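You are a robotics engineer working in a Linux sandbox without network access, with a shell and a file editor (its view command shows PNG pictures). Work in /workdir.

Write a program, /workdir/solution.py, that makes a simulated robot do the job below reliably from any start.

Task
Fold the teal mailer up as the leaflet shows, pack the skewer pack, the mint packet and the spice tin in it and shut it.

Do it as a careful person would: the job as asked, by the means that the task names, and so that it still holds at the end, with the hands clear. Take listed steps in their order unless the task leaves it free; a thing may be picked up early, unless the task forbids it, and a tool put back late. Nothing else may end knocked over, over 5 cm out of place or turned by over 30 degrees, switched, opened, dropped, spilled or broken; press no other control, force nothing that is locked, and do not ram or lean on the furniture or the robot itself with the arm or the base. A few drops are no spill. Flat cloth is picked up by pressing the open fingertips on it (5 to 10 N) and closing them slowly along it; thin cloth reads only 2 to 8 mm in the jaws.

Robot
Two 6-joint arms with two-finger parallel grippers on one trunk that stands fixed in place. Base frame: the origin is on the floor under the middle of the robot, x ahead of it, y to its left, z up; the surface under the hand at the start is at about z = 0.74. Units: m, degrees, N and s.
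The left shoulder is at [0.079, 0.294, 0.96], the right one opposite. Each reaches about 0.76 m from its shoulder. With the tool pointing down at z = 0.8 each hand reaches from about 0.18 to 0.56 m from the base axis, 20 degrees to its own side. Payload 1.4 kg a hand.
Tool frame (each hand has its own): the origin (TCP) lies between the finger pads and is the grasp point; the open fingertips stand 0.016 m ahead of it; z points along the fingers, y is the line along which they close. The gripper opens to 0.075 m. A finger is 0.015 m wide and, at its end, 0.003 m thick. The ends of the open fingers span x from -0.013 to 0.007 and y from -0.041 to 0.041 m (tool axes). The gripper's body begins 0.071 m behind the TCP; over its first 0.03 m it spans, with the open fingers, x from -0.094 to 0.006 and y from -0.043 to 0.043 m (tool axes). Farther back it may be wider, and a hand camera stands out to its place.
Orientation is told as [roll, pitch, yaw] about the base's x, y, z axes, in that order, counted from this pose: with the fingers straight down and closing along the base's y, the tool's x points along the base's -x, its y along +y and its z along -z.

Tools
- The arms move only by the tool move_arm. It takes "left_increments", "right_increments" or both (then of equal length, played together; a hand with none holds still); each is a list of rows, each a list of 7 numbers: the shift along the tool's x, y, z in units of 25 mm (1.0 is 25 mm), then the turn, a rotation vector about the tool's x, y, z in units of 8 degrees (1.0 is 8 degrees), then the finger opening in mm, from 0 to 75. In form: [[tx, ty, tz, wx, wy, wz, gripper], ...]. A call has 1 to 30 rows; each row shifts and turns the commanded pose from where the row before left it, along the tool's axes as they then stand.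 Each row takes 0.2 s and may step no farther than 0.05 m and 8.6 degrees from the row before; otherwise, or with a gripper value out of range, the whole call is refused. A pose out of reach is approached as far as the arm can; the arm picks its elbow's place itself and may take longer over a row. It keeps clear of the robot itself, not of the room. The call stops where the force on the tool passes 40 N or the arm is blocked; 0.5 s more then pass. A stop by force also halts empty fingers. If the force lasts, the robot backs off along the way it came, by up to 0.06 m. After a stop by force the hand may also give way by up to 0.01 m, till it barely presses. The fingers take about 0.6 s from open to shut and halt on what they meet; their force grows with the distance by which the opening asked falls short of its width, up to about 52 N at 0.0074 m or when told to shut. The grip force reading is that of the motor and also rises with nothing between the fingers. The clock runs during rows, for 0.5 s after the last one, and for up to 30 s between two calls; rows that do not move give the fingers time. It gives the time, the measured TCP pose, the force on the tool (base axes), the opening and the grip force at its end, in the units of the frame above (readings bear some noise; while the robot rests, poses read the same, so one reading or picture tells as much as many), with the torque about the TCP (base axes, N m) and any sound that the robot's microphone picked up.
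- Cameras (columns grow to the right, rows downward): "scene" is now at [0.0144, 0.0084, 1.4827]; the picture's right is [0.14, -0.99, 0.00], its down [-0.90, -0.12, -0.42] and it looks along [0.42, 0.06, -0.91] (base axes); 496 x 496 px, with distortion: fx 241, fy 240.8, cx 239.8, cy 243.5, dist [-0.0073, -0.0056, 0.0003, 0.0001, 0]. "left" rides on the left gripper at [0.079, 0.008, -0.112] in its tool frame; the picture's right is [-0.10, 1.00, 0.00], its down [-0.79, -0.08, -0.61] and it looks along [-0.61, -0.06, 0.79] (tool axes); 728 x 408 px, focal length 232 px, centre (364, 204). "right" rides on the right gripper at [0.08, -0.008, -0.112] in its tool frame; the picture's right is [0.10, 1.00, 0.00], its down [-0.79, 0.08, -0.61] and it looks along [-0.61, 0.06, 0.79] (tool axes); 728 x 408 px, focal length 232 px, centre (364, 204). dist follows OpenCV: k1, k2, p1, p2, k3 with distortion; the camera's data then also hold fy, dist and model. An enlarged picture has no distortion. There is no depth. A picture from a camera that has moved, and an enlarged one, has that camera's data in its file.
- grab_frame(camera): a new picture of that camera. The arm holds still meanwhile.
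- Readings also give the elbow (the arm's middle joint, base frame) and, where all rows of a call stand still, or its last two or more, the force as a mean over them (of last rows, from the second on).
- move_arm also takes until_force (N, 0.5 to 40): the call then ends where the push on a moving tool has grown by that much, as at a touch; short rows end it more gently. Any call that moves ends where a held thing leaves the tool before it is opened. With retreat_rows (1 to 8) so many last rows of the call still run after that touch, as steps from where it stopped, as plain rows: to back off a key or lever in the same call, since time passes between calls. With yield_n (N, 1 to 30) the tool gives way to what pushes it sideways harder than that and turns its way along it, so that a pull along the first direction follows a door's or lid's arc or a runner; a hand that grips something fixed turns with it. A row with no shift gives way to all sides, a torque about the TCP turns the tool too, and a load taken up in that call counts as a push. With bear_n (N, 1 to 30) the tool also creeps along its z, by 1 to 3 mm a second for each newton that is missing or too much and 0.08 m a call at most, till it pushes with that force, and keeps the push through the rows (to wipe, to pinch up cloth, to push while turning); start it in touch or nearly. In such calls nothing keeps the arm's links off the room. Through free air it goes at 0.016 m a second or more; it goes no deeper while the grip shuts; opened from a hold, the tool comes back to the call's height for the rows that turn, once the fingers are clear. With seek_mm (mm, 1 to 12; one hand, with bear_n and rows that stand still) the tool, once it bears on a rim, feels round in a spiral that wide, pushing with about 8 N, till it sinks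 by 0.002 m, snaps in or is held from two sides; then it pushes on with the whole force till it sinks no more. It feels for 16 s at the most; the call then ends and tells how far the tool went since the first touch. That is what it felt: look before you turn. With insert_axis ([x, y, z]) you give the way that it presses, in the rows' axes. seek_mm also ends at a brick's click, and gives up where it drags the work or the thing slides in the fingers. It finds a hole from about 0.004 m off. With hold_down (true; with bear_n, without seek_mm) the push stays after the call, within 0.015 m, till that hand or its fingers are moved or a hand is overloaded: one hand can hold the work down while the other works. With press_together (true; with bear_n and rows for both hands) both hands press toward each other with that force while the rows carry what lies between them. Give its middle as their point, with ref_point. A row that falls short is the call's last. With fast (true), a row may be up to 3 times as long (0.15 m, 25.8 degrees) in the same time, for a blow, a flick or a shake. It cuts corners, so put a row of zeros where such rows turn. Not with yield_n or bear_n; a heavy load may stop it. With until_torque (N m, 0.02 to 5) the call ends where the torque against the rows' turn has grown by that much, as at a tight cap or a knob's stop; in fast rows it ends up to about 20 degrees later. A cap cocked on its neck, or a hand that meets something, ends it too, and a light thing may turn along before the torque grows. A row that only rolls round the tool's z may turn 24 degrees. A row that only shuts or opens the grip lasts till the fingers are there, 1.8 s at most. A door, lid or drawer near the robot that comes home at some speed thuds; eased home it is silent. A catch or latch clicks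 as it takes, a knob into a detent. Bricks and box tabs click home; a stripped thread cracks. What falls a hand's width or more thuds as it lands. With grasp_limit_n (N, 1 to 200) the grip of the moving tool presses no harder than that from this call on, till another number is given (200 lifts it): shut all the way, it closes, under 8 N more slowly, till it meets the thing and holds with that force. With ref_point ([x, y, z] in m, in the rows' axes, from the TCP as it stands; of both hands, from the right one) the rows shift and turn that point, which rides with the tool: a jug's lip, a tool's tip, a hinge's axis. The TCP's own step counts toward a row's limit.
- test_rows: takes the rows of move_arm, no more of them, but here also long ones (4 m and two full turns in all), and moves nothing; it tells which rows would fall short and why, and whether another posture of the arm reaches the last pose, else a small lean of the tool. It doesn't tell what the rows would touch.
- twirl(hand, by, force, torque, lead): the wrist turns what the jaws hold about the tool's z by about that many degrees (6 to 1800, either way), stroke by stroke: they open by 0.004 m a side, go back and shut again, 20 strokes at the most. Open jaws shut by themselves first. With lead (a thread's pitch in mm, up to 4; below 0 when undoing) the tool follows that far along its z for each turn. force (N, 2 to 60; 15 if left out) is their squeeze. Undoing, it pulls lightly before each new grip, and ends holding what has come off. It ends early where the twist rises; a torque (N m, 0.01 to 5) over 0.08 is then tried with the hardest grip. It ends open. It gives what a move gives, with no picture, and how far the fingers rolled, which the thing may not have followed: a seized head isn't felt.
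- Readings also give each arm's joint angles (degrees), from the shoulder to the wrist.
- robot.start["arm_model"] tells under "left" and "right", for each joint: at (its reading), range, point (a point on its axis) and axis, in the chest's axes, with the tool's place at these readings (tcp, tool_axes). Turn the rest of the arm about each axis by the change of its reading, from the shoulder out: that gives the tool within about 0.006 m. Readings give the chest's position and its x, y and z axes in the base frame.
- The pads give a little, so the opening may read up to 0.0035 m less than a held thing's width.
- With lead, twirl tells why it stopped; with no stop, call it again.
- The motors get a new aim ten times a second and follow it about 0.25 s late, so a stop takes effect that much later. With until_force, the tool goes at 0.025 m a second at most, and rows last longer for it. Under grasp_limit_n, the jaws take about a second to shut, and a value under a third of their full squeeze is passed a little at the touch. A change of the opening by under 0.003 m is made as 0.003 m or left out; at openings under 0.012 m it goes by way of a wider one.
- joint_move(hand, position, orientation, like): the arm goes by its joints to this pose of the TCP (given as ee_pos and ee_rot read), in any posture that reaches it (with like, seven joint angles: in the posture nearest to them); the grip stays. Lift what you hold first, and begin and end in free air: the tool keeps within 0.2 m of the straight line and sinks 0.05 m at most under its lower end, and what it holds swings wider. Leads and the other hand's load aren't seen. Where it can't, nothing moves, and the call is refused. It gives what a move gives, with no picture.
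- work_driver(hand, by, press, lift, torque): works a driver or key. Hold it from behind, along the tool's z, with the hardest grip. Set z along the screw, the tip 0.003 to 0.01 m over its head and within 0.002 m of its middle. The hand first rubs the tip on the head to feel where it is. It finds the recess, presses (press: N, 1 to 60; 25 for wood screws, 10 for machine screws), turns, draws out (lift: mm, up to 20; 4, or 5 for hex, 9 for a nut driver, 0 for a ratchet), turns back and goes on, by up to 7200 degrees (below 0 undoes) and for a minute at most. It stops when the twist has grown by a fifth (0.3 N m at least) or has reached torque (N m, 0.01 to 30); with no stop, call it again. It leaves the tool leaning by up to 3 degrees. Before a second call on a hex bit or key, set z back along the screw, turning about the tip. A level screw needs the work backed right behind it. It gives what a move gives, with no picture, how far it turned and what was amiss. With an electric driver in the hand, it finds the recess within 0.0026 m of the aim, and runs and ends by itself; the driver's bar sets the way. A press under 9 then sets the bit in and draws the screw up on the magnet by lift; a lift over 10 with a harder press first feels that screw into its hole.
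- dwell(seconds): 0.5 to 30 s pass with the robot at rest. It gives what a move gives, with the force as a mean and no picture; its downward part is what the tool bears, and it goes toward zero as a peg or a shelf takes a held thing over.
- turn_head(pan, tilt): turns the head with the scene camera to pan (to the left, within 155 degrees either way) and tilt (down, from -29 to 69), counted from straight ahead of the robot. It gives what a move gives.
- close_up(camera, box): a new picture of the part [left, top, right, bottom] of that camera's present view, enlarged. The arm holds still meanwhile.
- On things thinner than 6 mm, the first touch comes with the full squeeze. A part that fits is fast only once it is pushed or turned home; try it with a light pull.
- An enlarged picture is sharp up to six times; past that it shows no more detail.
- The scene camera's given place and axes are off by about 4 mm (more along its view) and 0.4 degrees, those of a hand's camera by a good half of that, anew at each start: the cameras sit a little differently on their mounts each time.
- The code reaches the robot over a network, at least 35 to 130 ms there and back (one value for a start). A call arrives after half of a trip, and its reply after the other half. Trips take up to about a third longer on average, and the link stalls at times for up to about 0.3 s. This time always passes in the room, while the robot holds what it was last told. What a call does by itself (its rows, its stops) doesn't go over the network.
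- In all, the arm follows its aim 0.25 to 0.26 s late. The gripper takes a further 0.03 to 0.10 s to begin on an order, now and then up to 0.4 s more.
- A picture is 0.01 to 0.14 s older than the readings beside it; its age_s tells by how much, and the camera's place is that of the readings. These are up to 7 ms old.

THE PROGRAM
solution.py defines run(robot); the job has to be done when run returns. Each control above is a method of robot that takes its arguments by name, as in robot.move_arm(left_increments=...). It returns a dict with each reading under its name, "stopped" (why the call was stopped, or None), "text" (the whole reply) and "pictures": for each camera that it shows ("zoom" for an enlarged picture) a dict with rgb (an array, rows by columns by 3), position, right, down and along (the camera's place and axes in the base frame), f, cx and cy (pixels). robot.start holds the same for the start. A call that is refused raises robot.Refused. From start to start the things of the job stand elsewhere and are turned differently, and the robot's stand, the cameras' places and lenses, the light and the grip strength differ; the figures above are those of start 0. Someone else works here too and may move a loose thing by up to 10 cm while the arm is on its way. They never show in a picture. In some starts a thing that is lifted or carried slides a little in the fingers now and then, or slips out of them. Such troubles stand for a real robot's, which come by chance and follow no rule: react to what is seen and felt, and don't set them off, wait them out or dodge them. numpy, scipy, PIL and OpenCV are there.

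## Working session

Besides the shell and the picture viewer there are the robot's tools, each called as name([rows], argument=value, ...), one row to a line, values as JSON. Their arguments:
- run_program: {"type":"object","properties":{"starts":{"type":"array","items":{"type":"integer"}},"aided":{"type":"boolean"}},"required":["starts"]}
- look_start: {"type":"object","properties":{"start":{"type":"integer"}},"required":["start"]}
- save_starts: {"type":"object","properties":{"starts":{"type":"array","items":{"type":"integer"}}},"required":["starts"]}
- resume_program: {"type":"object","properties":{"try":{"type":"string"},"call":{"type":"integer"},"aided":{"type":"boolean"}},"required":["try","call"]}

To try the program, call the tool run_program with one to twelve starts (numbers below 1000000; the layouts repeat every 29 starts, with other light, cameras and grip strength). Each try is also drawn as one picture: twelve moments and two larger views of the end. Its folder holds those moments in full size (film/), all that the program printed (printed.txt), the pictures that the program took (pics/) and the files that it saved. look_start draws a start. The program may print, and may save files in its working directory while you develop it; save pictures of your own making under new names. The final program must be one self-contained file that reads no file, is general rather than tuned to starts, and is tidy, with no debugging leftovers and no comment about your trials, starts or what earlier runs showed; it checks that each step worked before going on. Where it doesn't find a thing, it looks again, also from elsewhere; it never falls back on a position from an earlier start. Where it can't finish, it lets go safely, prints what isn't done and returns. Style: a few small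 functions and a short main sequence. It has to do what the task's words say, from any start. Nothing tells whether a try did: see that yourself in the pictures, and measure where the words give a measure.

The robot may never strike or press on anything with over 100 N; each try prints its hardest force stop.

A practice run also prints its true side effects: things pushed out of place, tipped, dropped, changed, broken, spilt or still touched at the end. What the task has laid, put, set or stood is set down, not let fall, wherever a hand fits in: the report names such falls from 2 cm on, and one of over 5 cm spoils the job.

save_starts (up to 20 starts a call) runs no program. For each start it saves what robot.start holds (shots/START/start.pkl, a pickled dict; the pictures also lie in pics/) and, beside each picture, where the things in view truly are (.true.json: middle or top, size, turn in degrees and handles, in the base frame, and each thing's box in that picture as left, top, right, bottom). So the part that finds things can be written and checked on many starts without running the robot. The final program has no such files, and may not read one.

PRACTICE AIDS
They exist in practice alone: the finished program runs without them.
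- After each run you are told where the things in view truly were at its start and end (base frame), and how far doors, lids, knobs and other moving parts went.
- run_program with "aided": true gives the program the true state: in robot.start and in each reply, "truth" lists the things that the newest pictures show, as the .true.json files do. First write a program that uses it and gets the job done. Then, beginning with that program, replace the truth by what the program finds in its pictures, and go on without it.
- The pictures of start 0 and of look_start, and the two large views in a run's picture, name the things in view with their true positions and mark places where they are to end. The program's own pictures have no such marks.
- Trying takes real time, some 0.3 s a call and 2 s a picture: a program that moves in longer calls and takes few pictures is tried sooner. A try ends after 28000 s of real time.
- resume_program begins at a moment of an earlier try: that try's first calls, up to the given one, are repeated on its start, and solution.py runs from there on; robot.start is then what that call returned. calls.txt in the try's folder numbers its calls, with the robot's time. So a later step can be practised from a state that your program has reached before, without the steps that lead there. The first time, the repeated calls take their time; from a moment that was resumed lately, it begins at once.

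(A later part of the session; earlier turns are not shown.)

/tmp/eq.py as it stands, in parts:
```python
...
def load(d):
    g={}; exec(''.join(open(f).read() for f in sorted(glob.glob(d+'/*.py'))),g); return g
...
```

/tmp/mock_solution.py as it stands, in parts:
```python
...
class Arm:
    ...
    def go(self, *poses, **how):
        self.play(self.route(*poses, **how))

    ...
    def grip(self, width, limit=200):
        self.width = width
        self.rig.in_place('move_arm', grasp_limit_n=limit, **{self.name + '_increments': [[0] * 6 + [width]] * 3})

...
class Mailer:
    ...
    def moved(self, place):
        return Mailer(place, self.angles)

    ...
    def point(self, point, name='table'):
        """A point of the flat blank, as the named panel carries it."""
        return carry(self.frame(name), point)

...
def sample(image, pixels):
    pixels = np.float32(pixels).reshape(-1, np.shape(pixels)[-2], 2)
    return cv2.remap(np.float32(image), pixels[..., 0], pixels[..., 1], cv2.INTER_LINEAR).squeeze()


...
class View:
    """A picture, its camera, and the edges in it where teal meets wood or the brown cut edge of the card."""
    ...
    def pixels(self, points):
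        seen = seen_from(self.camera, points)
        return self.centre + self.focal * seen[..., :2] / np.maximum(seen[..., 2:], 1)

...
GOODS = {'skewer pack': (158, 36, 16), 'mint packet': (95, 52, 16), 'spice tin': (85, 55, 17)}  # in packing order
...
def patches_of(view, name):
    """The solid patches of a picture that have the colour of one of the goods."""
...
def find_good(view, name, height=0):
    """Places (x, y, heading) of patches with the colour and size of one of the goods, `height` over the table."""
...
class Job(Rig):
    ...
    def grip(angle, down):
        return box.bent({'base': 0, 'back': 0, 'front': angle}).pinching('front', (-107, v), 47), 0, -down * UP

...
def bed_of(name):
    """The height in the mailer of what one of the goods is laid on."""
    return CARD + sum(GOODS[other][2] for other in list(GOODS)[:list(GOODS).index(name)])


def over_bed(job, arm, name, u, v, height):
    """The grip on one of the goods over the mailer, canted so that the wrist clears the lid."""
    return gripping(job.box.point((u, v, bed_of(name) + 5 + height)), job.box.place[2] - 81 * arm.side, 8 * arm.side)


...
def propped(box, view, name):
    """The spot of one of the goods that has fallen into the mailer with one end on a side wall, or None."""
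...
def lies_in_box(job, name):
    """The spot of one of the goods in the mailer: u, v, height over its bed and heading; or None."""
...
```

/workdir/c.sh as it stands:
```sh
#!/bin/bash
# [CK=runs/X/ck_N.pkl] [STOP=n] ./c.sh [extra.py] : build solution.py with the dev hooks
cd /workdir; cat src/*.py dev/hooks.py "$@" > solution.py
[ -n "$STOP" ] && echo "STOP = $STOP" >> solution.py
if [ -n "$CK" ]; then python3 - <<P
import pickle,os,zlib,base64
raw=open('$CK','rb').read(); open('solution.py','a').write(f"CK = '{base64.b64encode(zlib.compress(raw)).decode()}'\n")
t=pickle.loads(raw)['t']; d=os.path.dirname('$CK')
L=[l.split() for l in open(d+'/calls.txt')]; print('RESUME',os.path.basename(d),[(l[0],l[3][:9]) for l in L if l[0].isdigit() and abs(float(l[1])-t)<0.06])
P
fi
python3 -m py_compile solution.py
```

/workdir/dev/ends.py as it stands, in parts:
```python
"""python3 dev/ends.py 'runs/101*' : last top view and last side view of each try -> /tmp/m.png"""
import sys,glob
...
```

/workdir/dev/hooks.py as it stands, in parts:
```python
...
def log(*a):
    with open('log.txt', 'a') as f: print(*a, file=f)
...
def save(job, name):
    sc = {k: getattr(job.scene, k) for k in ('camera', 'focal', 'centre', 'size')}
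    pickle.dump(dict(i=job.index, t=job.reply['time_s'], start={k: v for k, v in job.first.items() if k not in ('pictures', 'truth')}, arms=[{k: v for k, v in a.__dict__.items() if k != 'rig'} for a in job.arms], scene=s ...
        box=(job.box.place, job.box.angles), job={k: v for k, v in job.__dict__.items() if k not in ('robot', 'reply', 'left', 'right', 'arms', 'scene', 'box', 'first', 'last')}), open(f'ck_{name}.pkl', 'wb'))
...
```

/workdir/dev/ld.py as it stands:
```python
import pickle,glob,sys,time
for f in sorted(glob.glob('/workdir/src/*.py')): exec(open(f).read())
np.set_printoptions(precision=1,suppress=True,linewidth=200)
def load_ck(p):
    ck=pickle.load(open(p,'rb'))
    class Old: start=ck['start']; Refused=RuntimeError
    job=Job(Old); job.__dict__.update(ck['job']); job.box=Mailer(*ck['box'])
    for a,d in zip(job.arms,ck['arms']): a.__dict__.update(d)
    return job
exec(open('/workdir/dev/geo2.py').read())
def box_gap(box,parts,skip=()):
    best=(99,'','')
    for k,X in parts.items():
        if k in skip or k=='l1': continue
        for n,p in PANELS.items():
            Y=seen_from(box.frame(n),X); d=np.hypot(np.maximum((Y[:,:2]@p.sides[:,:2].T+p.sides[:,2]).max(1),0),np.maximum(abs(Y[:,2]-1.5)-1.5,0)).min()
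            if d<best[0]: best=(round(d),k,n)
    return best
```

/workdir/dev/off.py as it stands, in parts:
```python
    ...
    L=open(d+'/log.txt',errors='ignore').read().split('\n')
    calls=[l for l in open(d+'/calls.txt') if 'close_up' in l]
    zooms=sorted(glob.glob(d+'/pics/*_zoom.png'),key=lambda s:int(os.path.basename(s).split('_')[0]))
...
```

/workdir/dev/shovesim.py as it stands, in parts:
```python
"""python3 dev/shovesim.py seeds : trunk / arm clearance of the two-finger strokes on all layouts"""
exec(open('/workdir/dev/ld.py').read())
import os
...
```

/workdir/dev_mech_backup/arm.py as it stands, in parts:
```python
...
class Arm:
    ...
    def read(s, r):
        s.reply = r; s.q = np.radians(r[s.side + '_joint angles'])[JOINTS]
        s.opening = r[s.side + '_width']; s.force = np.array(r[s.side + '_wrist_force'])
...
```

```bash
cd /workdir && cat src/9_run.py; grep -n "def look\b" -B2 -A25 src/5_job.py; ./m.sh 3
```

```text
# ---------------------------------------------------------------- the job

def for_both_sides(what, act, check):
    return [(what.format(word), partial(act, side=side), partial(check, side=side))
            for word, side in (('left', 1), ('right', -1))]


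STEPS = [('find the blank', survey, None),
         ('calibrate the arms', calibrate_arms, None),
         ('make room', make_room, None),
         ('fold the front wall', fold_front_wall, check_front_wall),
         ('fold the back wall', fold_back_wall, check_back_wall),
         ('centre the mailer', centre, None),
         *for_both_sides('fold the {} ears', fold_ears, check_ears),
         ('square the walls up', square_up, check_square),
         *for_both_sides('lock the {} wall', fold_side_wall, check_side_wall),
         *((f'pack the {name}', partial(pack, name=name), partial(check_packed, name=name)) for name in GOODS),
         ('fold the tuck flap', fold_tuck, check_tuck),
         *for_both_sides('fold the {} wing', fold_wing, check_wing),
         ('shut the lid', shut_lid, check_lid)]
TRIES = 5


def put_back(arm):
    """Set what a hand still carries down where it was taken."""
    pose, arm.fetched = arm.fetched, None
    if pose is not None and arm.opening > 20:
        arm.go(*(shifted(stage, (TABLE + 120 - stage[2, 3]) * UP) for stage in (arm.goal, pose)), step=25, turn=6)
        arm.press(pose, 1)


def retreat(job):
    """Let go of whatever the hands touch and take them away, last the one that holds the mailer down."""
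    for arm in sorted(job.arms, key=lambda arm: -arm.push[2] * (arm.width == 0)):
        with suppress(Trouble):
            put_back(arm)
        with suppress(Trouble):
            arm.ease()
            for _ in range(2):
                arm.grip(min(75, 3 * arm.opening + 14))
                arm.go(drawn_back(arm.goal, 35), step=20)
        with suppress(Trouble):
            while arm.goal[2, 3] < TABLE + 200:
                arm.lift(50)
    with suppress(Trouble):
        job.stand_back()


def attempt(job, action):
    """Do an action; where it fails, or a picture gives nothing to reckon with, say why and take the hands away."""
    try:
        action(job)
        return True
    except (Trouble, ValueError, cv2.error) as trouble:
        print(trouble)
        retreat(job)
        return False


def carry_out(job, act, check):
    """Try a step until it is done. Where it has a check, that alone tells, and what it sees guides the next try."""
    for job.tries in range(TRIES):
        acted = attempt(job, act)
        if attempt(job, check) if check else acted:
            return True
    return False


def run(robot):
    job = Job(robot)
    for number, (_, act, check) in enumerate(STEPS):
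        if not carry_out(job, act, check):
            print('Not done:', ', '.join(step[0] for step in STEPS[number:]))
            return
    print('The mailer is folded, packed and shut.')
35-        return self.zoom(np.vstack([self.box.corners(name) for name in PANELS]), 15)
36-
37:    def look(self, loose=(), guesses=({},)):
38-        """Find the mailer anew. Panels may be `loose` by so many degrees about the best of the guessed angles."""
39-        loose = {**{name: 2 for name, angle in self.box.angles.items() if angle}, **dict(loose)}
40-        known = self.box
41-        for attempt in range(4):
42-            view, before = self.overview() if attempt == 2 else self.close_view(), self.box
43-            turns = range(-30, 31, 6) if attempt < 2 else range(-60, 61, 6)
44-            fits = [find_mailer(view, before.bent(guess), loose, turns) for guess in guesses]
45-            self.box = max(fits, key=partial(likeness, view))
46-            if np.linalg.norm(self.box.place[:2] - before.place[:2]) < 30 and share_seen(view, self.box) > 0.35:
47-                return self.box
48-        self.box = known
49-        raise Trouble('the mailer is not to be made out')
50-
51-    def guess(self, loose, states):
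52-        """Look, trying rows of angles for the loose panels."""
53-        return self.look(loose, [dict(zip(loose, state)) for state in states])
54-
55-    def stand_back(self):
56-        """Swing both arms out of the scene camera's sight."""
57-        self.play({arm: arm.swing(np.radians([-68, 5, 100, 75, 90, 0])) for arm in self.arms})
58-
59-    def waiting_pose(self, arm):
60-        return self.box.hand((-40, 215 * arm.side, 140), sided(arm.side, -60, 42, -75))
61-
62-    def stand_by(self):
3 edge 272 at [425.   0.   4.] skew>[ 460. -430.] spic>[445. 505.] s22/323/452
The mailer is folded, packed and shut.
fold_front_wall TRUNK CMD 19 right at 1242
fold_front_wall leaned 15 right[ 16.  80.  43.  85.  29. -56.] at 1250,1252
pin hit front 0 right body 80 at 1168<fold_back_wall:1268
fold_back_wall ELBOW 19 left at 1297
push_flap arms 14 body-cam at 1324<push_ears:1343,1325<push_ears:1343
glide arms 11 l3-l3 at 329
press_home arms 18 l3-l3 at 1476
press_home hit ('inner', 1) 1 left body 90 at 1476
press_home hit ('outer', 1) 2 left body 90 at 1476
press_home hit ('top', 1) 3 left body 90 at 1476
fold_side_wall hit ('outer', 1) 2 left body 90 at 1512
fold_side_wall hit ('top', 1) 3 left body 90 at 1512
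press_home hit ('inner', -1) 1 right body 90 at 1476
press_home hit ('outer', -1) 2 right body 90 at 1476
press_home hit ('top', -1) 3 right body 90 at 1476
fold_side_wall hit ('outer', -1) 2 right body 90 at 1512
fold_side_wall hit ('top', -1) 3 right body 90 at 1512
mock ok 903 s
```

```bash
cd /workdir && cat > /tmp/fp.py <<'E'
exec(open('/workdir/dev/ld.py').read())
import json,os
from PIL import Image
for d in sorted(glob.glob('runs/111_*'))+sorted(glob.glob('runs/117_*'))+sorted(glob.glob('runs/100_*')):
    L=[l.split() for l in open(d+'/calls.txt')]; L=[l for l in L if l[0].isdigit()]
    out=[]
    for k,name in zip((12,13,14),GOODS):
        if not os.path.exists(f'{d}/ck_{k}.pkl'): continue
        job=load_ck(f'{d}/ck_{k}.pkl'); t=pickle.load(open(f'{d}/ck_{k}.pkl','rb'))['t']
        c=[int(l[0]) for l in L if abs(float(l[1])-t)<0.06 and l[3].startswith('close')]
        fs=[f'{d}/pics/{i:03d}_zoom.png' for i in c]; fs=[f for f in fs if os.path.exists(f)]
        if not fs: out.append('-'); continue
        f=fs[-1]; v=View({**json.load(open(f[:-4]+'.json')),'rgb':np.array(Image.open(f).convert('RGB'))}); v.camera=v.camera@job.eye
        patch=patches_of(v,name); tops=np.array([*product(range(-60, 61, 3), (-96, 96), [80])])
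        cov=(sample(patch, v.pixels(job.box.point(tops)))>0.5).sum()
        job.look=lambda:job.box; job.zoom=lambda *k:v
        out.append(f'{cov} {propped(job.box,v,name)} {lies_in_box(job,name)}')
    print(d[5:],' | '.join(out))
E
python3 /tmp/fp.py; awk 'length>120' src/*.py
```

```text
111_start161 - | - | -
111_start162 - | - | -
111_start163 - | - | -
111_start164 - | - | -
111_start166 - | - | -
111_start167 - | - | -
111_start168 - | - | -
111_start169 - | -
111_start170 - | - | -
111_start172 - | - | -
111_start173 - | 0 None None | -
117_start238 - | - | -
117_start249 - | - | -
100_start20 - | - | -
100_start32 - | - | -
100_start33 - | - | -
100_start36 - | - | -
100_start42 - | - | 0 None None
100_start43 - | - | -
100_start44 - | - | 0 None None
100_start55 - | - | -
```

```bash
cd /workdir && python3 -c "
import pickle
print([round(pickle.load(open(f'runs/117_start249/ck_{k}.pkl','rb'))['t'],2) for k in (12,13,14)])"; grep -n -B3 -A2 close_up runs/117_start249/calls.txt | tail -30; ls runs/117_start249/pics | tail -30; ls runs/117_start249/pics | wc -l
```

```text
[806.1, 845.5, 904.4]
589-589 871.6 s move_arm
590-590 872.8 s move_arm
--
595-595 877.1 s move_arm
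596-596 879.7 s move_arm
597-597 886.3 s move_arm
598:598 886.3 s close_up
599:599 886.4 s close_up
600-600 889.6 s move_arm
601-601 891.4 s move_arm
--
605-605 896.0 s move_arm
606-606 899.4 s move_arm
607-607 904.4 s move_arm
608:608 904.4 s close_up
609:609 904.7 s close_up
610-610 907.5 s move_arm
611-611 910.7 s move_arm
--
613-613 913.1 s move_arm
614-614 914.1 s move_arm
615-615 916.2 s move_arm
616:616 916.3 s close_up
617-617 919.8 s move_arm
618-618 921.5 s move_arm
--
631-631 945.9 s move_arm
632-632 947.8 s move_arm
633-633 952.8 s move_arm
634:634 952.9 s close_up
601_zoom.json
601_zoom.png
614_zoom.json
614_zoom.png
615_zoom.json
615_zoom.png
625_zoom.json
625_zoom.png
626_zoom.json
626_zoom.png
628_zoom.json
628_zoom.png
629_zoom.json
629_zoom.png
630_zoom.json
630_zoom.png
641_zoom.json
641_zoom.png
652_zoom.json
652_zoom.png
653_zoom.json
653_zoom.png
662_zoom.json
662_zoom.png
663_zoom.json
663_zoom.png
670_zoom.json
670_zoom.png
689_zoom.json
689_zoom.png
260
```

```bash
cd /workdir && python3 - <<'E'
s=open('/tmp/fp.py').read()
s=s.replace("""c=[int(l[0]) for l in L if abs(float(l[1])-t)<0.06 and l[3].startswith('close')]
        fs=[f'{d}/pics/{i:03d}_zoom.png' for i in c]; fs=[f for f in fs if os.path.exists(f)]""","""C=[l for l in L if l[3].startswith('close')]; Z=sorted(glob.glob(d+'/pics/*_zoom.png'),key=lambda f:int(f.split('/')[-1].split('_')[0]))
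        fs=[z for l,z in zip(C,Z) if abs(float(l[1])-t)<0.06] if len(C)==len(Z) else []""")
open('/tmp/fp.py','w').write(s)
E
python3 /tmp/fp.py
```

```text
111_start161 - | - | -
111_start162 - | - | -
111_start163 - | - | 0 None [-0.8 -0.1  0.  96.7]
111_start164 - | - | -
111_start166 - | - | -
111_start167 - | - | -
111_start168 0 None [ 1.7  1.1  0.  80.9] | - | 0 None [-1.5 -4.3  0.  99.8]
111_start169 - | -
111_start170 - | - | -
111_start172 - | - | -
111_start173 0 None [ 0.  -3.7  0.  81. ] | 0 None [-0.3  2.7  0.  99.5] | -
117_start238 - | - | -
117_start249 - | 0 None [-2.5 -2.2  0.  99.5] | 0 None [ 0.2 -5.5  0.  98.3]
100_start20 - | - | -
100_start32 - | - | -
100_start33 - | - | -
100_start36 - | 0 None [ 1.4 -0.1  0.  98.8] | 0 None [-1.5  1.   0.  99. ]
100_start42 - | - | 0 None [-1.5 -1.3  0.  99.6]
100_start43 0 None [ 4.   1.4  0.  80.8] | 0 None [ 0.3 -3.9  0.  99.3] | 0 None [-1.6 -0.5  0.  99.5]
100_start44 - | - | 0 None [-6.1  4.8  0.  98.4]
100_start55 - | - | -
```

```bash
cd /workdir && sed -i 's/if abs(float(l\[1\])-t)<0.06\] if/if -1.5<float(l[1])-t<0.06] if/' /tmp/fp.py && python3 /tmp/fp.py
```

```text
111_start161 - | - | -
111_start162 - | - | -
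111_start163 - | - | 0 None [-0.8 -0.1  0.  96.7]
111_start164 - | - | -
111_start166 - | - | -
111_start167 - | - | -
111_start168 0 None [ 1.7  1.1  0.  80.9] | - | 0 None [-1.5 -4.3  0.  99.8]
111_start169 - | -
111_start170 - | - | -
111_start172 - | - | -
111_start173 0 None [ 0.  -3.7  0.  81. ] | 0 None [-0.3  2.7  0.  99.5] | -
117_start238 - | - | -
117_start249 - | 0 None [-2.5 -2.2  0.  99.5] | 0 None [ 0.2 -5.5  0.  98.3]
100_start20 - | - | -
100_start32 - | - | -
100_start33 - | - | -
100_start36 - | 0 None [ 1.4 -0.1  0.  98.8] | 0 None [-1.5  1.   0.  99. ]
100_start42 - | - | 0 None [-1.5 -1.3  0.  99.6]
100_start43 0 None [ 4.   1.4  0.  80.8] | 0 None [ 0.3 -3.9  0.  99.3] | 0 None [-1.6 -0.5  0.  99.5]
100_start44 - | - | 0 None [-6.1  4.8  0.  98.4]
100_start55 - | - | -
```

```bash
cd /workdir && for d in runs/111_start162 runs/117_start238 runs/100_start20; do grep -c close_up $d/calls.txt; ls $d/pics/*zoom.png | wc -l; done; python3 -c "
import pickle
print([round(pickle.load(open(f'runs/111_start162/ck_{k}.pkl','rb'))['t'],2) for k in (12,13,14)])"; grep close_up runs/111_start162/calls.txt | awk '$2>830 && $2<1000' | tr '\n' ';'; cat runs/111_start162/pics/$(ls runs/111_start162/pics | grep zoom.json | tail -1) | head -c 600
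```

```text
100
100
123
123
117
117
[893.5, 932.4, 970.7]
527 841.4 s close_up;529 849.9 s close_up;530 850.2 s close_up;531 850.4 s close_up;546 873.7 s close_up;547 873.8 s close_up;555 893.6 s close_up;556 894.0 s close_up;558 895.0 s close_up;559 895.4 s close_up;560 895.6 s close_up;571 914.2 s close_up;572 914.3 s close_up;580 932.6 s close_up;581 933.0 s close_up;583 934.0 s close_up;584 934.3 s close_up;585 934.5 s close_up;595 952.4 s close_up;596 952.5 s close_up;604 970.9 s close_up;605 971.2 s close_up;612 983.0 s close_up;{"position": [0.0201, -0.0001, 1.4873], "right": [-0.0013, -1.0, 0.0], "down": [-0.8747, 0.0012, -0.4847], "along": [0.4847, -0.0007, -0.8747], "f": 1219.3, "cx": 254.9, "cy": 255.8, "age_s": 0.021}
```

```bash
cd /workdir && sed -i 's/if -1.5<float(l\[1\])-t<0.06\] if/if -0.06<float(l[1])-t<0.9][:2] if/' /tmp/fp.py && python3 /tmp/fp.py
```

```text
111_start161 0 None [-1.5 -4.6  0.  79.9] | 0 None [ 0.2  3.3  0.  99.3] | 0 None [ 3.  -2.7  0.  99.8]
111_start162 0 None [ 1.5 -1.7  0.  81.3] | 0 None [-1.2 -3.6  0.  98.6] | 0 None [-2.5 -1.3  0.  99.4]
111_start163 0 None [-2.3 -0.6  0.  81.4] | 0 None [ 1.  -1.5  0.  99.5] | 0 None [-1.5 -0.8  0.  98.2]
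111_start164 0 None [-1.1 -4.6  0.  82. ] | 0 None [-0.1  7.   0.  98.7] | 0 None [-2.9  0.7  0.  98.5]
111_start166 0 None [-0.6 -4.9  0.  80.6] | 0 None [-6.4  1.5  0.  98.7] | 0 None [ 0.2  0.5  0.  99.5]
111_start167 0 None [ 1.2 -0.5  0.  81. ] | 0 None [-5.6  2.9  0.  99.5] | 0 None [ 0.2 -1.9  0.  99.5]
111_start168 0 None [ 1.8  1.   0.  81.3] | 0 None [-0.7 -3.4  0.  98.7] | 0 None [-1.  -4.4  0.  99.8]
111_start169 0 None [-3.5 -1.2  0.  81.3] | 0 None [ 1.2  3.7  0.  99.2]
111_start170 0 None [-1.7 -0.3  0.  80.3] | 0 None [-2.6  0.1  0.  97.7] | 0 None [ -1.3   1.2   0.  100.4]
111_start172 0 None [ 2.6 -4.2  0.  81.1] | 0 None [-1.9 -0.1  0.  98.9] | 0 None [ 1.4  2.6  0.  99.4]
111_start173 0 None [-0.  -3.5  0.  81.1] | 0 None [-0.7  2.4  0.  99.6] | 0 None [ 2.2 -3.6  0.  99.9]
117_start238 0 None [ 1.3 -4.7  0.  81.1] | 0 None [-0.7  6.3  0.  98.8] | 0 None [-0.   0.4  0.  99.8]
117_start249 0 None [ 0.4 -6.   0.  81.4] | 0 None [-2.2 -1.8  0.  99.3] | 0 None [ 0.1 -5.3  0.  98.7]
100_start20 0 None [ 6.7  4.8  0.  81.8] | 0 None [-1.3  3.   0.  98.9] | 0 None [ 0.6  2.5  0.  99.3]
100_start32 0 None [ 1.6 -0.2  0.  80.6] | 0 None [ 0.8 -2.3  0.  98.6] | 0 None [ 1.6 -1.3  0.  99.1]
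100_start33 0 None [-2.4  0.3  0.  82.3] | 0 None [ 0.2 -2.3  0.  99.1] | 0 None [-0.7 -0.2  0.  98.9]
100_start36 0 None [-3.2 -0.4  0.  81.6] | 0 None [ 0.9 -0.1  0.  98.7] | 0 None [-1.2  0.7  0.  99.4]
100_start42 0 None [-2.   0.   0.  81.5] | 0 None [-2.9  5.1  0.  99.4] | 0 None [-1.6 -1.5  0.  99.2]
100_start43 0 None [ 3.7  1.4  0.  80.8] | 0 None [ 0.2 -3.8  0.  99.5] | 0 None [-1.5 -0.8  0.  99.3]
100_start44 0 None [-1.5 -1.4  0.  81.2] | 0 None [-2.1  3.3  0.  98.8] | 0 None [-5.7  4.6  0.  98.3]
100_start55 0 None [-3.4 -1.6  0.  82. ] | 0 None [ 0.5  3.2  0.  99.2] | 0 None [-2.2 -3.5  0.  99.6]
```

```bash
cd /workdir && grep -n "^GOODS" -A2 src/*.py; cat > /tmp/x1.py <<'E'
_set_down = set_down; DROPPED = set()
def set_down(job, arm, name):
    if name not in DROPPED and name != 'spice tin':
        DROPPED.add(name)
        arm.go(over_bed(job, arm, name, 0, (45 if name == 'skewer pack' else 55) * arm.side, 84 - bed_of(name)), step=10)
        arm.grip(GOODS[name][1] + 14); log('DROPPED', name)
    _set_down(job, arm, name)
E
CK=runs/117_start238/ck_11.pkl STOP=15 ./c.sh /tmp/x1.py
```

```text
src/4_vision.py:226:GOODS = {'skewer pack': (158, 36, 16), 'mint packet': (95, 52, 16), 'spice tin': (85, 55, 17)}  # in packing order
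src/4_vision.py-227-HIDDEN = 215  # nearer than this, the robot's own body may hide part of a thing
src/4_vision.py-228-
RESUME 117_start238 [('588', 'move_arm')]
```

resume_program(try="117_start238", call=588, aided=true)

```text
start 238: the program ran to its end; ended at 1222 s after 220 calls; force stops 0; side effects: none; picture: runs/118_start238/film.png
truly, at the start (base frame, m): teal mailer middle [0.46, -0.041, 0.741], turned 80.0 degrees; skewer pack middle [0.382, -0.5, 0.748], turned -1.0 degrees; teal mailer inside top [0.456, -0.041, 0.743], turned 80.0 degrees; mint packet middle [0.421, 0.279, 0.748], turned -42.0 degrees; spice tin middle [0.278, 0.358, 0.748], turned 36.0 degrees; teal mailer left back ear middle [0.343, -0.149, 0.741], turned to 0.0 degrees (shut 90.0, open 0.0); teal mailer left lid wing middle [0.249, -0.123, 0.741], turned to 0.0 degrees (shut 90.0, open 0.0); teal mailer back wall middle [0.365, -0.024, 0.741], turned to -0.0 degrees (shut 90.0, open 0.0); teal mailer lid middle [0.271, -0.006, 0.741], turned to -0.0 degrees (shut 90.0, open 0.0); teal mailer left outer wall middle [0.435, -0.178, 0.741], turned to 0.0 degrees (shut 90.0, open 0.0); teal mailer right lid wing middle [0.292, 0.11, 0.741], turned to 0.0 degrees (shut 90.0, open 0.0); teal mailer left wall top middle [0.428, -0.216, 0.741], turned to 0.0 degrees (shut 90.0, open 0.0); teal mailer left inner wall middle [0.421, -0.254, 0.741], turned to 0.0 degrees (shut 90.0, open 0.0); teal mailer right back ear middle [0.389, 0.102, 0.741], turned to 0.0 degrees (shut 90.0, open 0.0); teal mailer tuck flap middle [0.181, 0.01, 0.741], turned to -0.0 degrees (shut 90.0, open 0.0); teal mailer right outer wall middle [0.485, 0.095, 0.741], turned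 to 0.0 degrees (shut 90.0, open 0.0)
truly, at the end (base frame, m): teal mailer middle [0.437, -0.001, 0.741], turned -93.0 degrees; skewer pack middle [0.437, 0.002, 0.751], turned 78.0 degrees; teal mailer inside top [0.441, -0.002, 0.743], turned -93.0 degrees; mint packet middle [0.437, -0.008, 0.767], turned -88.0 degrees; spice tin middle [0.436, 0.0, 0.783], turned -84.0 degrees; teal mailer left lid wing middle [0.498, 0.114, 0.873], turned to 8.6 degrees (shut 90.0, open 0.0); teal mailer right wall top middle [0.432, -0.101, 0.813], turned to 87.1 degrees (shut 90.0, open 0.0); teal mailer right lid wing middle [0.49, -0.123, 0.873], turned to 0.3 degrees (shut 90.0, open 0.0); teal mailer left wall top middle [0.442, 0.099, 0.813], turned to 84.6 degrees (shut 90.0, open 0.0); teal mailer right front ear middle [0.398, -0.1, 0.776], turned to 89.5 degrees (shut 90.0, open 0.0); teal mailer right outer wall middle [0.432, -0.105, 0.777], turned to 89.6 degrees (shut 90.0, open 0.0); teal mailer left front ear middle [0.408, 0.1, 0.776], turned to 89.7 degrees (shut 90.0, open 0.0); teal mailer left outer wall middle [0.442, 0.102, 0.777], turned to 89.6 degrees (shut 90.0, open 0.0); teal mailer right inner wall middle [0.433, -0.098, 0.778], turned to 92.4 degrees (shut 90.0, open 0.0); teal mailer left inner wall middle [0.442, 0.095, 0.778], turned to 94.8 degrees (shut 90.0, open 0.0); teal mailer right back ear middle [0.466, -0.103, 0.775], turned to 89.6 degrees (shut 90.0, open 0.0)
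truly, parts that move: teal mailer left back ear turns from 90 (shut) to 0 (open) degrees: 0 at the start, -21.3 to 154.2 on the way, 89.6 at the end; teal mailer left lid wing turns from 90 (shut) to 0 (open) degrees: 0 at the start, 0 to 28.9 on the way, 8.6 at the end; teal mailer back wall turns from 90 (shut) to 0 (open) degrees: -0 at the start, -0 to 145.5 on the way, 90.7 at the end; teal mailer lid turns from 90 (shut) to 0 (open) degrees: -0 at the start, -11.2 to 6.9 on the way, 1.3 at the end; teal mailer left outer wall turns from 90 (shut) to 0 (open) degrees: 0 at the start, -0.1 to 90.8 on the way, 89.6 at the end; teal mailer right lid wing turns from 90 (shut) to 0 (open) degrees: 0 at the start, 0 to 0.6 on the way, 0.3 at the end; teal mailer left wall top turns from 90 (shut) to 0 (open) degrees: 0 at the start, -0.1 to 85.8 on the way, 84.6 at the end; teal mailer left inner wall turns from 90 (shut) to 0 (open) degrees: 0 at the start, 0 to 109.4 on the way, 94.8 at the end
the skewer pack has slipped
the skewer pack does not lie in the middle
the mint packet has slipped
the mint packet is not in the mailer
Not done: fold the left wing, fold the right wing, shut the lid
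```

```bash
cd /workdir; grep -v "^  " runs/118_start238/log.txt | cut -c1-220 | head -70; grep -n "DROPPED" -A12 runs/118_start238/log.txt | cut -c1-200 | head -10
```

```text
902 STEP 11 pack the skewer pack
906 LOOK lies_in_box:1585<pack:1636 [437.9  -1.   -0.3] d-9,1,0 front=91 back=89 lFE=90 lBE=90 lW=10 lO=89 lT=90 lI=90 rFE=90 rBE=90 rO=89 rT=91 rI=90 | 
923 LOOK fetch:1614<pack:1640 [437.7  -1.   -0.3] d-9,1,0 front=91 back=89 lFE=90 lBE=90 lW=10 lO=89 lT=90 lI=90(94) rFE=90 rBE=90 rO=89 rT=91(87) rI=90 | skx=427
DROPPED skewer pack
TROUBLE the skewer pack has slipped set_down:1560<set_down:1970
967 LOOK lies_in_box:1585<check_packed:1646 [430.3  -1.6   1.1] d-10,1,0 front=91 back=89 lFE=90 lBE=90 lW=10 lO=89 lT=90(85) lI=90(94) rFE=90 rBE=90 rO=89 rT=90(87) rI=89(92) | 
TROUBLE the skewer pack does not lie in the middle check_packed:1651
981 LOOK lies_in_box:1585<pack:1636 [430.3  -1.5   1. ] d-10,1,0 front=91 back=89 lFE=90 lBE=90 lW=10 lO=89 lT=90(85) lI=90(94) rFE=90 rBE=90 rO=89 rT=89 rI=88(92) | 
1017 LOOK lies_in_box:1585<check_packed:1646 [430.1  -2.2   0.8] d-6,1,0 front=90 back=90 lFE=90 lBE=90 lW=10 lO=89 lT=91(85) lI=90(94) rFE=90 rBE=90 rO=89 rT=89 rI=88(92) | 
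1017 STEP 12 pack the mint packet
1018 LOOK lies_in_box:1585<pack:1636 [430.4  -2.3   0.8] d-6,1,0 front=91 back=90 lFE=90 lBE=90 lW=10 lO=89 lT=91(85) lI=90(94) rFE=90 rBE=90 rO=89 rT=90 rI=88(92) | 
1034 LOOK fetch:1614<pack:1640 [430.4  -2.3   0.8] d-6,1,0 front=91 back=90 lFE=90 lBE=90 lW=10 lO=89 lT=91(85) lI=90(94) rFE=90 rBE=90 rO=89 rT=90(87) rI=88(92) | mix=412
DROPPED mint packet
TROUBLE the mint packet has slipped set_down:1560<set_down:1970
1078 LOOK lies_in_box:1585<check_packed:1646 [430.3  -1.9   0.6] d-6,1,0 front=91 back=90 lFE=90 lBE=90 lW=10 lO=89 lT=91(85) lI=90(94) rFE=90 rBE=90 rO=89 rT=90(87) rI=88(92) | 
TROUBLE the mint packet is not in the mailer check_packed:1647
1092 LOOK lies_in_box:1585<pack:1636 [430.3  -1.9   0.6] d-6,1,0 front=91 back=90 lFE=90 lBE=90 lW=10 lO=89 lT=90(85) lI=89(94) rFE=90 rBE=90 rO=89 rT=91(87) rI=89(92) | 
1133 LOOK lies_in_box:1585<check_packed:1646 [425.5   2.4  -4.9] d-8,1,0 front=91 back=89 lFE=90 lBE=90 lW=8 lO=89 lT=87 lI=86(94) rFE=90 rBE=90 rO=89 rT=91(87) rI=89(92) | 
1133 STEP 13 pack the spice tin
1134 LOOK lies_in_box:1585<pack:1636 [425.3   2.6  -4.9] d-9,2,0 front=91 back=89 lFE=90 lBE=90 lW=8 lO=89 lT=86 lI=85(94) rFE=90 rBE=90 rO=89 rT=91(87) rI=89(92) | 
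1152 LOOK fetch:1614<pack:1640 [425.1   2.6  -4.9] d-9,2,0 front=90 back=89 lFE=90 lBE=90 lW=8 lO=89 lT=86 lI=85(94) rFE=90 rBE=90 rO=89 rT=91(87) rI=89(92) | 
1171 LOOK lies_in_box:1585<check_packed:1646 [424.8   2.7  -4.9] d-9,2,0 front=90 back=89 lFE=90 lBE=90 lW=8 lO=89 lT=86 lI=85(94) rFE=90 rBE=90 rO=89 rT=91(87) rI=88(92) | 
1171 STEP 14 fold the tuck flap
1183 LOOK fold_tuck:1681 [425.    2.7  -5. ] d-9,2,0 front=90 back=89 lFE=90 lBE=90 lW=8 lO=89 lT=86 lI=85(94) rFE=90 rBE=90 rO=89 rT=91(87) rI=88(92) | 
1222 LOOK check_tuck:1697 [428.1  -0.   -3.1] d-9,1,0 front=91 back=90 tuck=61 lFE=90 lBE=90 lW=8 lO=89 lT=86 lI=85(95) rFE=90 rBE=90 rO=89 rT=90(87) rI=88(92) | 
16:DROPPED skewer pack
17-  932 reach:267<set_down:1559 R p1,1,21 e1,-2,3 w50 F-8,-7,1 | lFE=90 lBE=90 lO=90
18-  933 reach:275<set_down:1559 R p2,5,20 e2,2,2 w50 F-7,-7,2 |
19-  934 reach:275<set_down:1559 R p3,3,19 e3,-1,1 w50 F1,2,4 | skx=442
20-  934 reach:275<set_down:1559 R p1,5,19 e1,2,1 w50 F0,-1,4 |
21-TROUBLE the skewer pack has slipped set_down:1560<set_down:1970
22-  936 ease:294<retreat:1839 L p-290,528,224 e-4,-1,3 w0 F1,1,-2 |
23-  937 in_place:371<grip:306 L p-289,528,224 e-3,-1,3 w14 F1,1,-2 |
24-  938 retreat:1842 L p-288,532,252 e-1,1,-4 w14 F-2,-6,-4 |
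25-  939 in_place:371<grip:306 L p-289,527,253 e-3,-3,-3 w56 F-2,-5,-4 |
```

View /workdir/runs/118_start238/film.png

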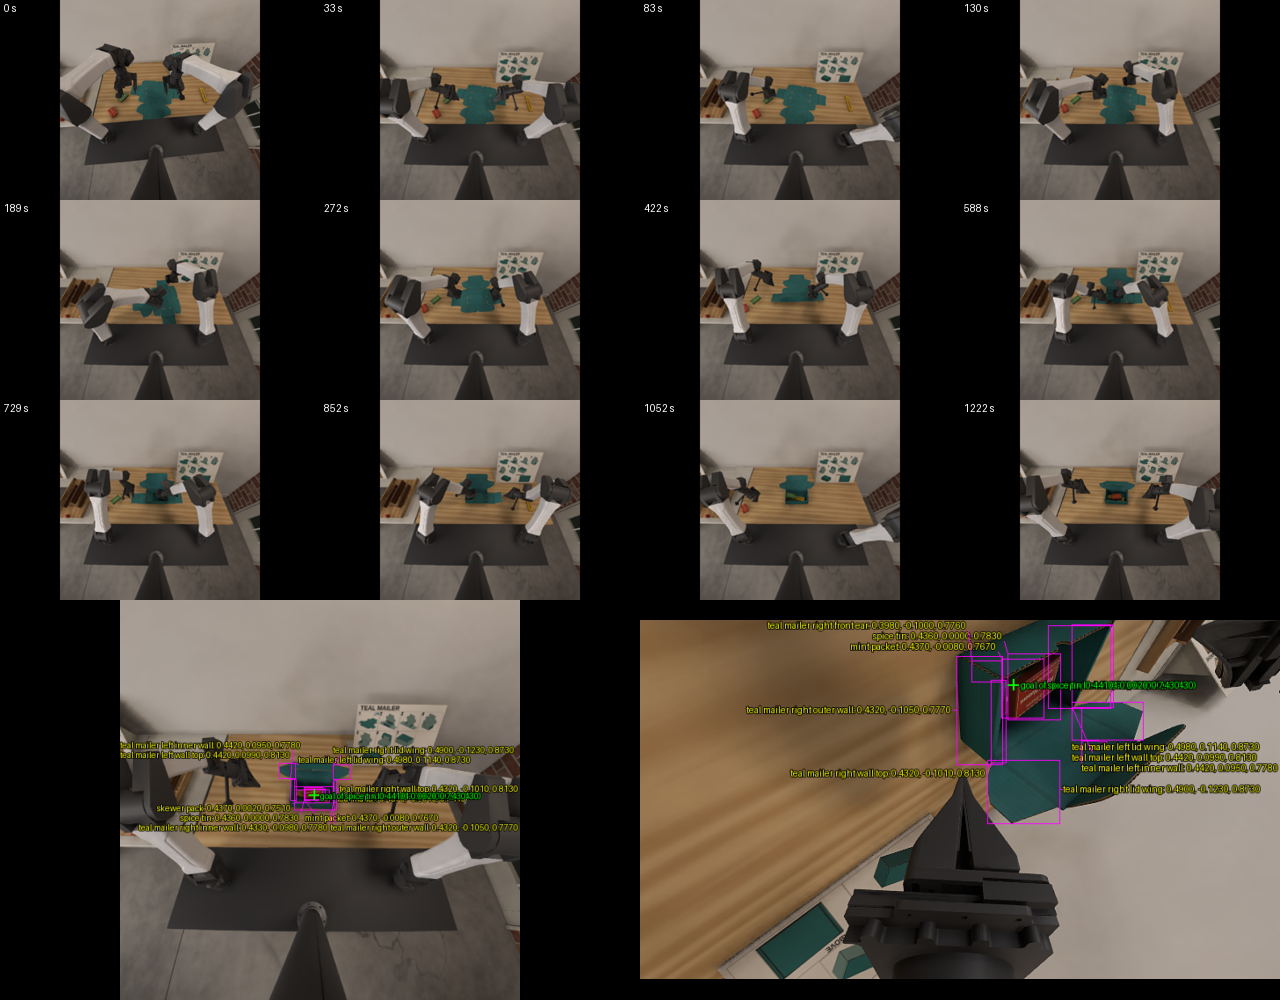

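```bash
cd /workdir; awk '($1+0)>=925 && ($1+0)<=1135' runs/118_start238/log.txt | grep -E "sk[xyzwt]=|mi[xyzwt]=|take:|regrasp|STOP|SOUND" | cut -c1-190 | head -60
```

```text
  926 fetch:1616<pack:1640 R p-1,0,100 e-1,0,-1 w35 F-8,-5,-1 | lT=85 skx=443 sky=-8 skz=841 skt=9
  928 set_down:1968<fetch:1617 R p-2,-47,85 e-2,-2,-4 w35 F9,6,-2 | skx=441 sky=-53 skz=826
  930 in_place:371<grip:306 R p-2,-46,85 e-2,-1,-4 w50 F0,0,1 | skx=444 sky=-49 skz=792 skt=32
  934 reach:275<set_down:1559 R p3,3,19 e3,-1,1 w50 F1,2,4 | skx=442
  946 put_back:1829<retreat:1837 R p-66,-495,101 e-3,2,-4 w50 F-6,4,-2 | x=440 skx=437 skw=83
  986 regrasp:1626<pack:1642 R p-15,-230,157 e0,0,0 w62 F0,0,3 |
  988 regrasp:1627<pack:1642 R p-3,-44,140 e-3,2,0 w62 F-8,-4,-1 |
  989 reach:267<take:1549 R p-7,-45,69 e-6,1,-1 w62 F0,1,2 |
  990 reach:275<take:1549 R p4,-44,71 e4,2,1 w62 F-8,-3,0 |
  991 reach:275<take:1549 R p-3,-45,69 e-2,1,-1 w62 F-8,-5,0 |
  992 reach:275<take:1549 R p-1,-47,70 e0,-1,0 w62 F-8,-5,0 |
  993 reach:267<take:1550 R p2,-45,51 e3,1,3 w62 F1,0,4 |
  994 reach:275<take:1550 R p2,-45,49 e2,1,1 w62 F0,0,3 |
  995 reach:275<take:1550 R p-1,-46,48 e0,0,0 w62 F0,1,2 |
  998 in_place:371<grip:306 R p-4,-48,45 e-4,-3,-3 w36 F0,0,3 | skx=433
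  1000 regrasp:1629<pack:1642 R p-2,-2,56 e-2,-2,-1 w36 F-9,-8,0 | skx=436 sky=-4 skz=802 skw=79
  1002 reach:267<set_down:1559 R p3,3,24 e3,-1,6 w35 F-1,-2,5 | skx=441 sky=1 skz=772 skt=16
  1003 reach:275<set_down:1559 R p3,2,20 e3,-1,2 w35 F0,-2,5 | skz=768 skt=14
  1004 reach:275<set_down:1559 R p2,4,17 e2,1,-1 w35 F-7,-6,2 | sky=3 skz=765 skw=81 skt=12
  1005 reach:275<set_down:1559 R p-1,3,18 e-1,0,0 w35 F6,4,-4 | skx=436
  1007 set_down:1561<set_down:1970 R p-1,3,8 e-1,-1,1 w35 F0,-2,7 | skz=757 skt=8
  1008 in_place:371<grip:306 R p2,3,9 e2,-1,2 w45 F0,0,6 | skx=438 sky=1 skz=751 skt=0
  1012 set_down:1564<set_down:1970 R p-17,-230,124 e-2,0,3 w45 F9,2,-2 | x=436 skx=435
  1025 reach:267<take:1549 L p-14,399,26 e-4,-3,-1 w74 F0,0,4 |
  1025 reach:275<take:1549 L p-6,403,28 e4,0,1 w74 F6,2,-4 |
  1026 reach:275<take:1549 L p-11,402,27 e-1,-1,0 w74 F8,1,-3 |
  1028 reach:267<take:1550 L p-6,404,7 e4,2,2 w74 F0,0,4 |
  1028 reach:275<take:1550 L p-11,402,5 e-1,-1,0 w74 F0,-2,3 |
  1031 in_place:371<grip:306 L p-15,401,4 e-5,-2,-1 w51 F0,-1,4 | mix=416 miy=395
  1034 fetch:1612<pack:1640 L p-20,224,40 e-5,-1,-2 w51 F-7,0,0 | mix=414 miy=222 miz=784 miw=-79
1034 LOOK fetch:1614<pack:1640 [430.4  -2.3   0.8] d-6,1,0 front=91 back=90 lFE=90 lBE=90 lW=10 lO=89 lT=91(85) lI=90(94) rFE=90 rBE=90 rO=89 rT=90(87) rI=88(92) | mix=412
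  1038 fetch:1616<pack:1640 L p-3,-1,99 e-3,-1,-2 w51 F-7,6,-1 | mix=435 miy=-1 miz=840 miw=-81 mit=9
  1039 set_down:1968<fetch:1617 L p0,54,86 e0,-1,-3 w51 F8,-5,0 | miy=53 miz=826 miw=-79
  1041 in_place:371<grip:306 L p1,54,86 e1,-1,-3 w66 F7,-6,-2 | miy=50 miz=794 mit=34
  1043 reach:267<set_down:1559 L p-2,-3,32 e-2,1,-2 w66 F-8,7,1 | mix=437 mit=36
  1050 put_back:1829<retreat:1837 L p-10,403,104 e0,1,-1 w66 F-8,-3,-1 | miw=-81
  1098 regrasp:1626<pack:1642 R p-21,-226,129 e-6,4,-5 w75 F0,-1,3 |
  1100 regrasp:1627<pack:1642 R p7,62,95 e-6,5,-6 w75 F-9,-8,0 |
  1101 reach:267<take:1549 R p3,56,41 e-11,-2,-6 w75 F1,0,2 q43,55,66,43,86,-32 sent43,57,66,41,87,-30 | lid=-2 lW=9 x=440 y=0 yaw=-2 skx=440 sky=3 skw=79 mix=445 miw=-87
  1102 reach:275<take:1549 R p13,57,44 e-1,0,-3 w75 F1,0,-4 | x=443 y=2 yaw=-4 skx=443 sky=5 skw=77 mix=453 miy=47 miz=767 miw=-94 mit=0
  1103 reach:275<take:1549 R p12,57,47 e-1,0,0 w75 F4,3,-4 |
  1105 reach:267<take:1550 R p18,64,33 e5,6,8 w72 F1,0,4 |
  1106 reach:275<take:1550 R p18,61,31 e5,4,6 w72 F5,5,7 |
  1107 reach:275<take:1550 R p17,61,31 e4,4,6 w72 F0,0,6 |
  1107 reach:275<take:1550 R p17,62,31 e4,5,6 w72 F2,0,7 |
  1108 reach:275<take:1550 R p17,61,31 e4,4,6 w72 F2,3,6 |
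  1109 reach:275<take:1550 R p18,61,30 e4,3,5 w72 F-2,0,6 |
  1110 reach:275<take:1550 R p18,61,31 e5,4,6 w72 F0,0,6 |
  1111 reach:275<take:1550 R p18,61,31 e5,3,6 w72 F1,1,7 |
  1113 in_place:371<grip:306 R p10,53,20 e-3,-5,-5 w56 F-2,-2,5 | x=439 skx=439 mix=445 miw=-96
  1115 regrasp:1629<pack:1642 R p-3,-1,32 e-3,-1,-2 w56 F8,7,-3 | skx=437 mix=432 miy=-7 miz=779 miw=-88
  1116 reach:267<set_down:1559 R p-7,-2,27 e-7,-5,-7 w56 F-7,-7,1 | x=437 mix=429 miy=-9 miz=773
  1117 reach:275<set_down:1559 R p0,2,33 e0,-1,-1 w56 F0,0,-4 | mix=434 miy=-4 miz=780
  1118 reach:275<set_down:1559 R p2,5,36 e2,1,2 w56 F8,6,-2 | mix=437 miy=-2 miz=782
  1119 reach:275<set_down:1559 R p-5,0,28 e-5,-3,-6 w56 F0,0,3 | mix=430 miy=-6 miz=774
  1120 reach:275<set_down:1559 R p-3,1,31 e-3,-2,-3 w56 F0,0,-5 | mix=432 miz=778
  1121 reach:275<set_down:1559 R p2,4,36 e2,0,2 w56 F-1,0,-4 | mix=436 miy=-2 miz=782
  1122 set_down:1561<set_down:1970 R p-2,1,22 e-2,-3,-1 w55 F-1,-2,4 | lid=0 mix=434 miy=-5 miz=769
  1124 in_place:371<grip:306 R p-1,1,22 e-1,-2,-1 w61 F-2,0,4 | x=434 skx=434 miz=767
  1127 set_down:1564<set_down:1970 R p-14,-231,125 e1,-1,4 w61 F8,0,0 | miw=-90
```

```bash
cd /workdir && awk '($1+0)>=1183' runs/118_start238/log.txt | cut -c1-170 | head -40
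```

```text
  1183 press:290<hold_down:1658 L p-32,97,73 e-3,1,-5 w40 F1,1,13 |
1183 LOOK fold_tuck:1681 [425.    2.7  -5. ] d-9,2,0 front=90 back=89 lFE=90 lBE=90 lW=8 lO=89 lT=86 lI=85(94) rFE=90 rBE=90 rO=89 rT=91(87) rI=88(92) | 
  1187 take_tuck:1672<fold_tuck:1686 R p75,-136,257 e7,-3,0 w63 F-9,3,-2 |
  1188 reach:267<take_tuck:1673 R p65,-63,236 e-2,-1,2 w63 F0,-1,4 |
  1189 reach:275<take_tuck:1673 R p69,-62,233 e2,0,-1 w63 F-10,-1,-2 |
  1190 reach:275<take_tuck:1673 R p70,-62,235 e2,0,1 w63 F1,2,-5 |
  1191 reach:275<take_tuck:1673 R p68,-63,233 e0,-1,-1 w63 F-11,1,-2 |
  1192 pinch:301<take_tuck:1674 R p67,-62,233 e0,0,-1 w2 F-3,-1,1 |
  1194 follow:323<fold_tuck:1688 R p42,-63,230 e-8,-1,0 w2 F6,-1,2 | lid=5 tuck=16
  1196 follow:323<fold_tuck:1688 R p49,-63,218 e1,-1,-1 w2 F-1,-2,8 | lid=-3 tuck=52
  1198 follow:323<fold_tuck:1688 R p55,-63,200 e2,-1,-2 w2 F0,0,7 | lid=-8 tuck=83
  1200 follow:323<fold_tuck:1688 R p65,-63,183 e2,-1,1 w2 F-6,-1,8 | lid=-10 tuck=108 x=437 skx=437 mix=436 miw=-88 spx=436 spy=2
  1201 follow:323<fold_tuck:1688 R p68,-60,180 e0,2,5 w2 F-4,-1,9 | tuck=115 x=439 y=-1 yaw=-2 skx=439 sky=3 skz=753 skw=79 mix=439 miy=-7 miz=769 spx=438 spz=785 spw=-83
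  1207 in_place:371<wait:375 |
  1210 follow:323<fold_tuck:1690 R p25,-61,210 e-3,1,1 w2 F0,-2,0 | lid=3 tuck=62
  1211 ease:294<let_go:309 R p25,-62,210 e-3,0,0 w2 F0,-2,-2 | mix=437
  1212 let_go:310<fold_tuck:1691 R p25,-61,212 e-3,1,2 w32 F0,0,-6 | lid=1 skx=437 skz=751 miz=767 spz=783
  1214 let_go:311<fold_tuck:1691 R p8,-137,231 e2,1,11 w32 F6,1,-3 | back=91
  1215 ease:294<let_up:1662 L p-31,96,73 e-1,0,-5 w40 F3,2,1 |
  1217 let_up:1663<fold_tuck:1692 L p-27,184,153 e2,-3,0 w40 F-1,0,-4 | x=437 spx=436 spy=0
  1222 stand_by:877<fold_tuck:1693 L p-39,214,141 e1,-1,1 w0 F8,2,-1 R p-39,-214,138 e1,1,-2 w0 F-6,3,-1 |
1222 LOOK check_tuck:1697 [428.1  -0.   -3.1] d-9,1,0 front=91 back=90 tuck=61 lFE=90 lBE=90 lW=8 lO=89 lT=86 lI=85(95) rFE=90 rBE=90 rO=89 rT=90(87) rI=88(92) | 
```

```bash
cd /workdir && cat > /tmp/e.py <<'E'
exec(open('/workdir/dev/ld.py').read())
import json
from PIL import Image
d='runs/118_start238'
L=[l.split() for l in open(d+'/calls.txt')]; C=[l for l in L if l[0].isdigit() and l[3].startswith('close')]
Z=sorted(glob.glob(d+'/pics/*_zoom.png'),key=lambda f:int(f.split('/')[-1].split('_')[0])); C=C[-len(Z):]
job=load_ck(d+'/ck_12.pkl'); ims=[]
for t,name in ((967,'skewer pack'),(1078,'mint packet'),(1092,'mint packet')):
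    f=[z for l,z in zip(C,Z) if -1<float(l[1])-t<1.5][1]
    v=View({**json.load(open(f[:-4]+'.json')),'rgb':np.array(Image.open(f).convert('RGB'))}); v.camera=v.camera@job.eye
    job.box=job.box.moved(np.array([430.3,-1.9,0.6]))
    patch=patches_of(v,name); tops=np.array([*product(range(-60, 61, 3), (-96, 96), [80])])
    cov=(sample(patch, v.pixels(job.box.point(tops)))>0.5).sum()
    job.look=lambda:job.box; job.zoom=lambda *k:v
    print(f,cov,propped(job.box,v,name),lies_in_box(job,name),list(find_good(v,name,bed_of(name))))
    im=np.array(Image.open(f).convert('RGB')); cv2.drawContours(im,cv2.findContours(patch,cv2.RETR_EXTERNAL,cv2.CHAIN_APPROX_NONE)[0],-1,(255,0,255),1)
    for p in v.pixels(job.box.point(tops)): cv2.circle(im,tuple(int(a) for a in p),1,(255,255,255),-1)
    ims.append(cv2.resize(im,(480,480)))
Image.fromarray(np.hstack(ims)).save('/tmp/m.png')
E
python3 /tmp/e.py
```

```text
runs/118_start238/pics/690_zoom.png 15 [ -0.7 -45.5  39.1 -96. ] [ -0.7 -45.5  39.1 -96. ] [array([455.2, -54.9, 102.3])]
runs/118_start238/pics/773_zoom.png 6 None None []
runs/118_start238/pics/787_zoom.png 6 None [13.3 57.2  0.  72.2] [array([443. ,  55.5,  72.8])]
```

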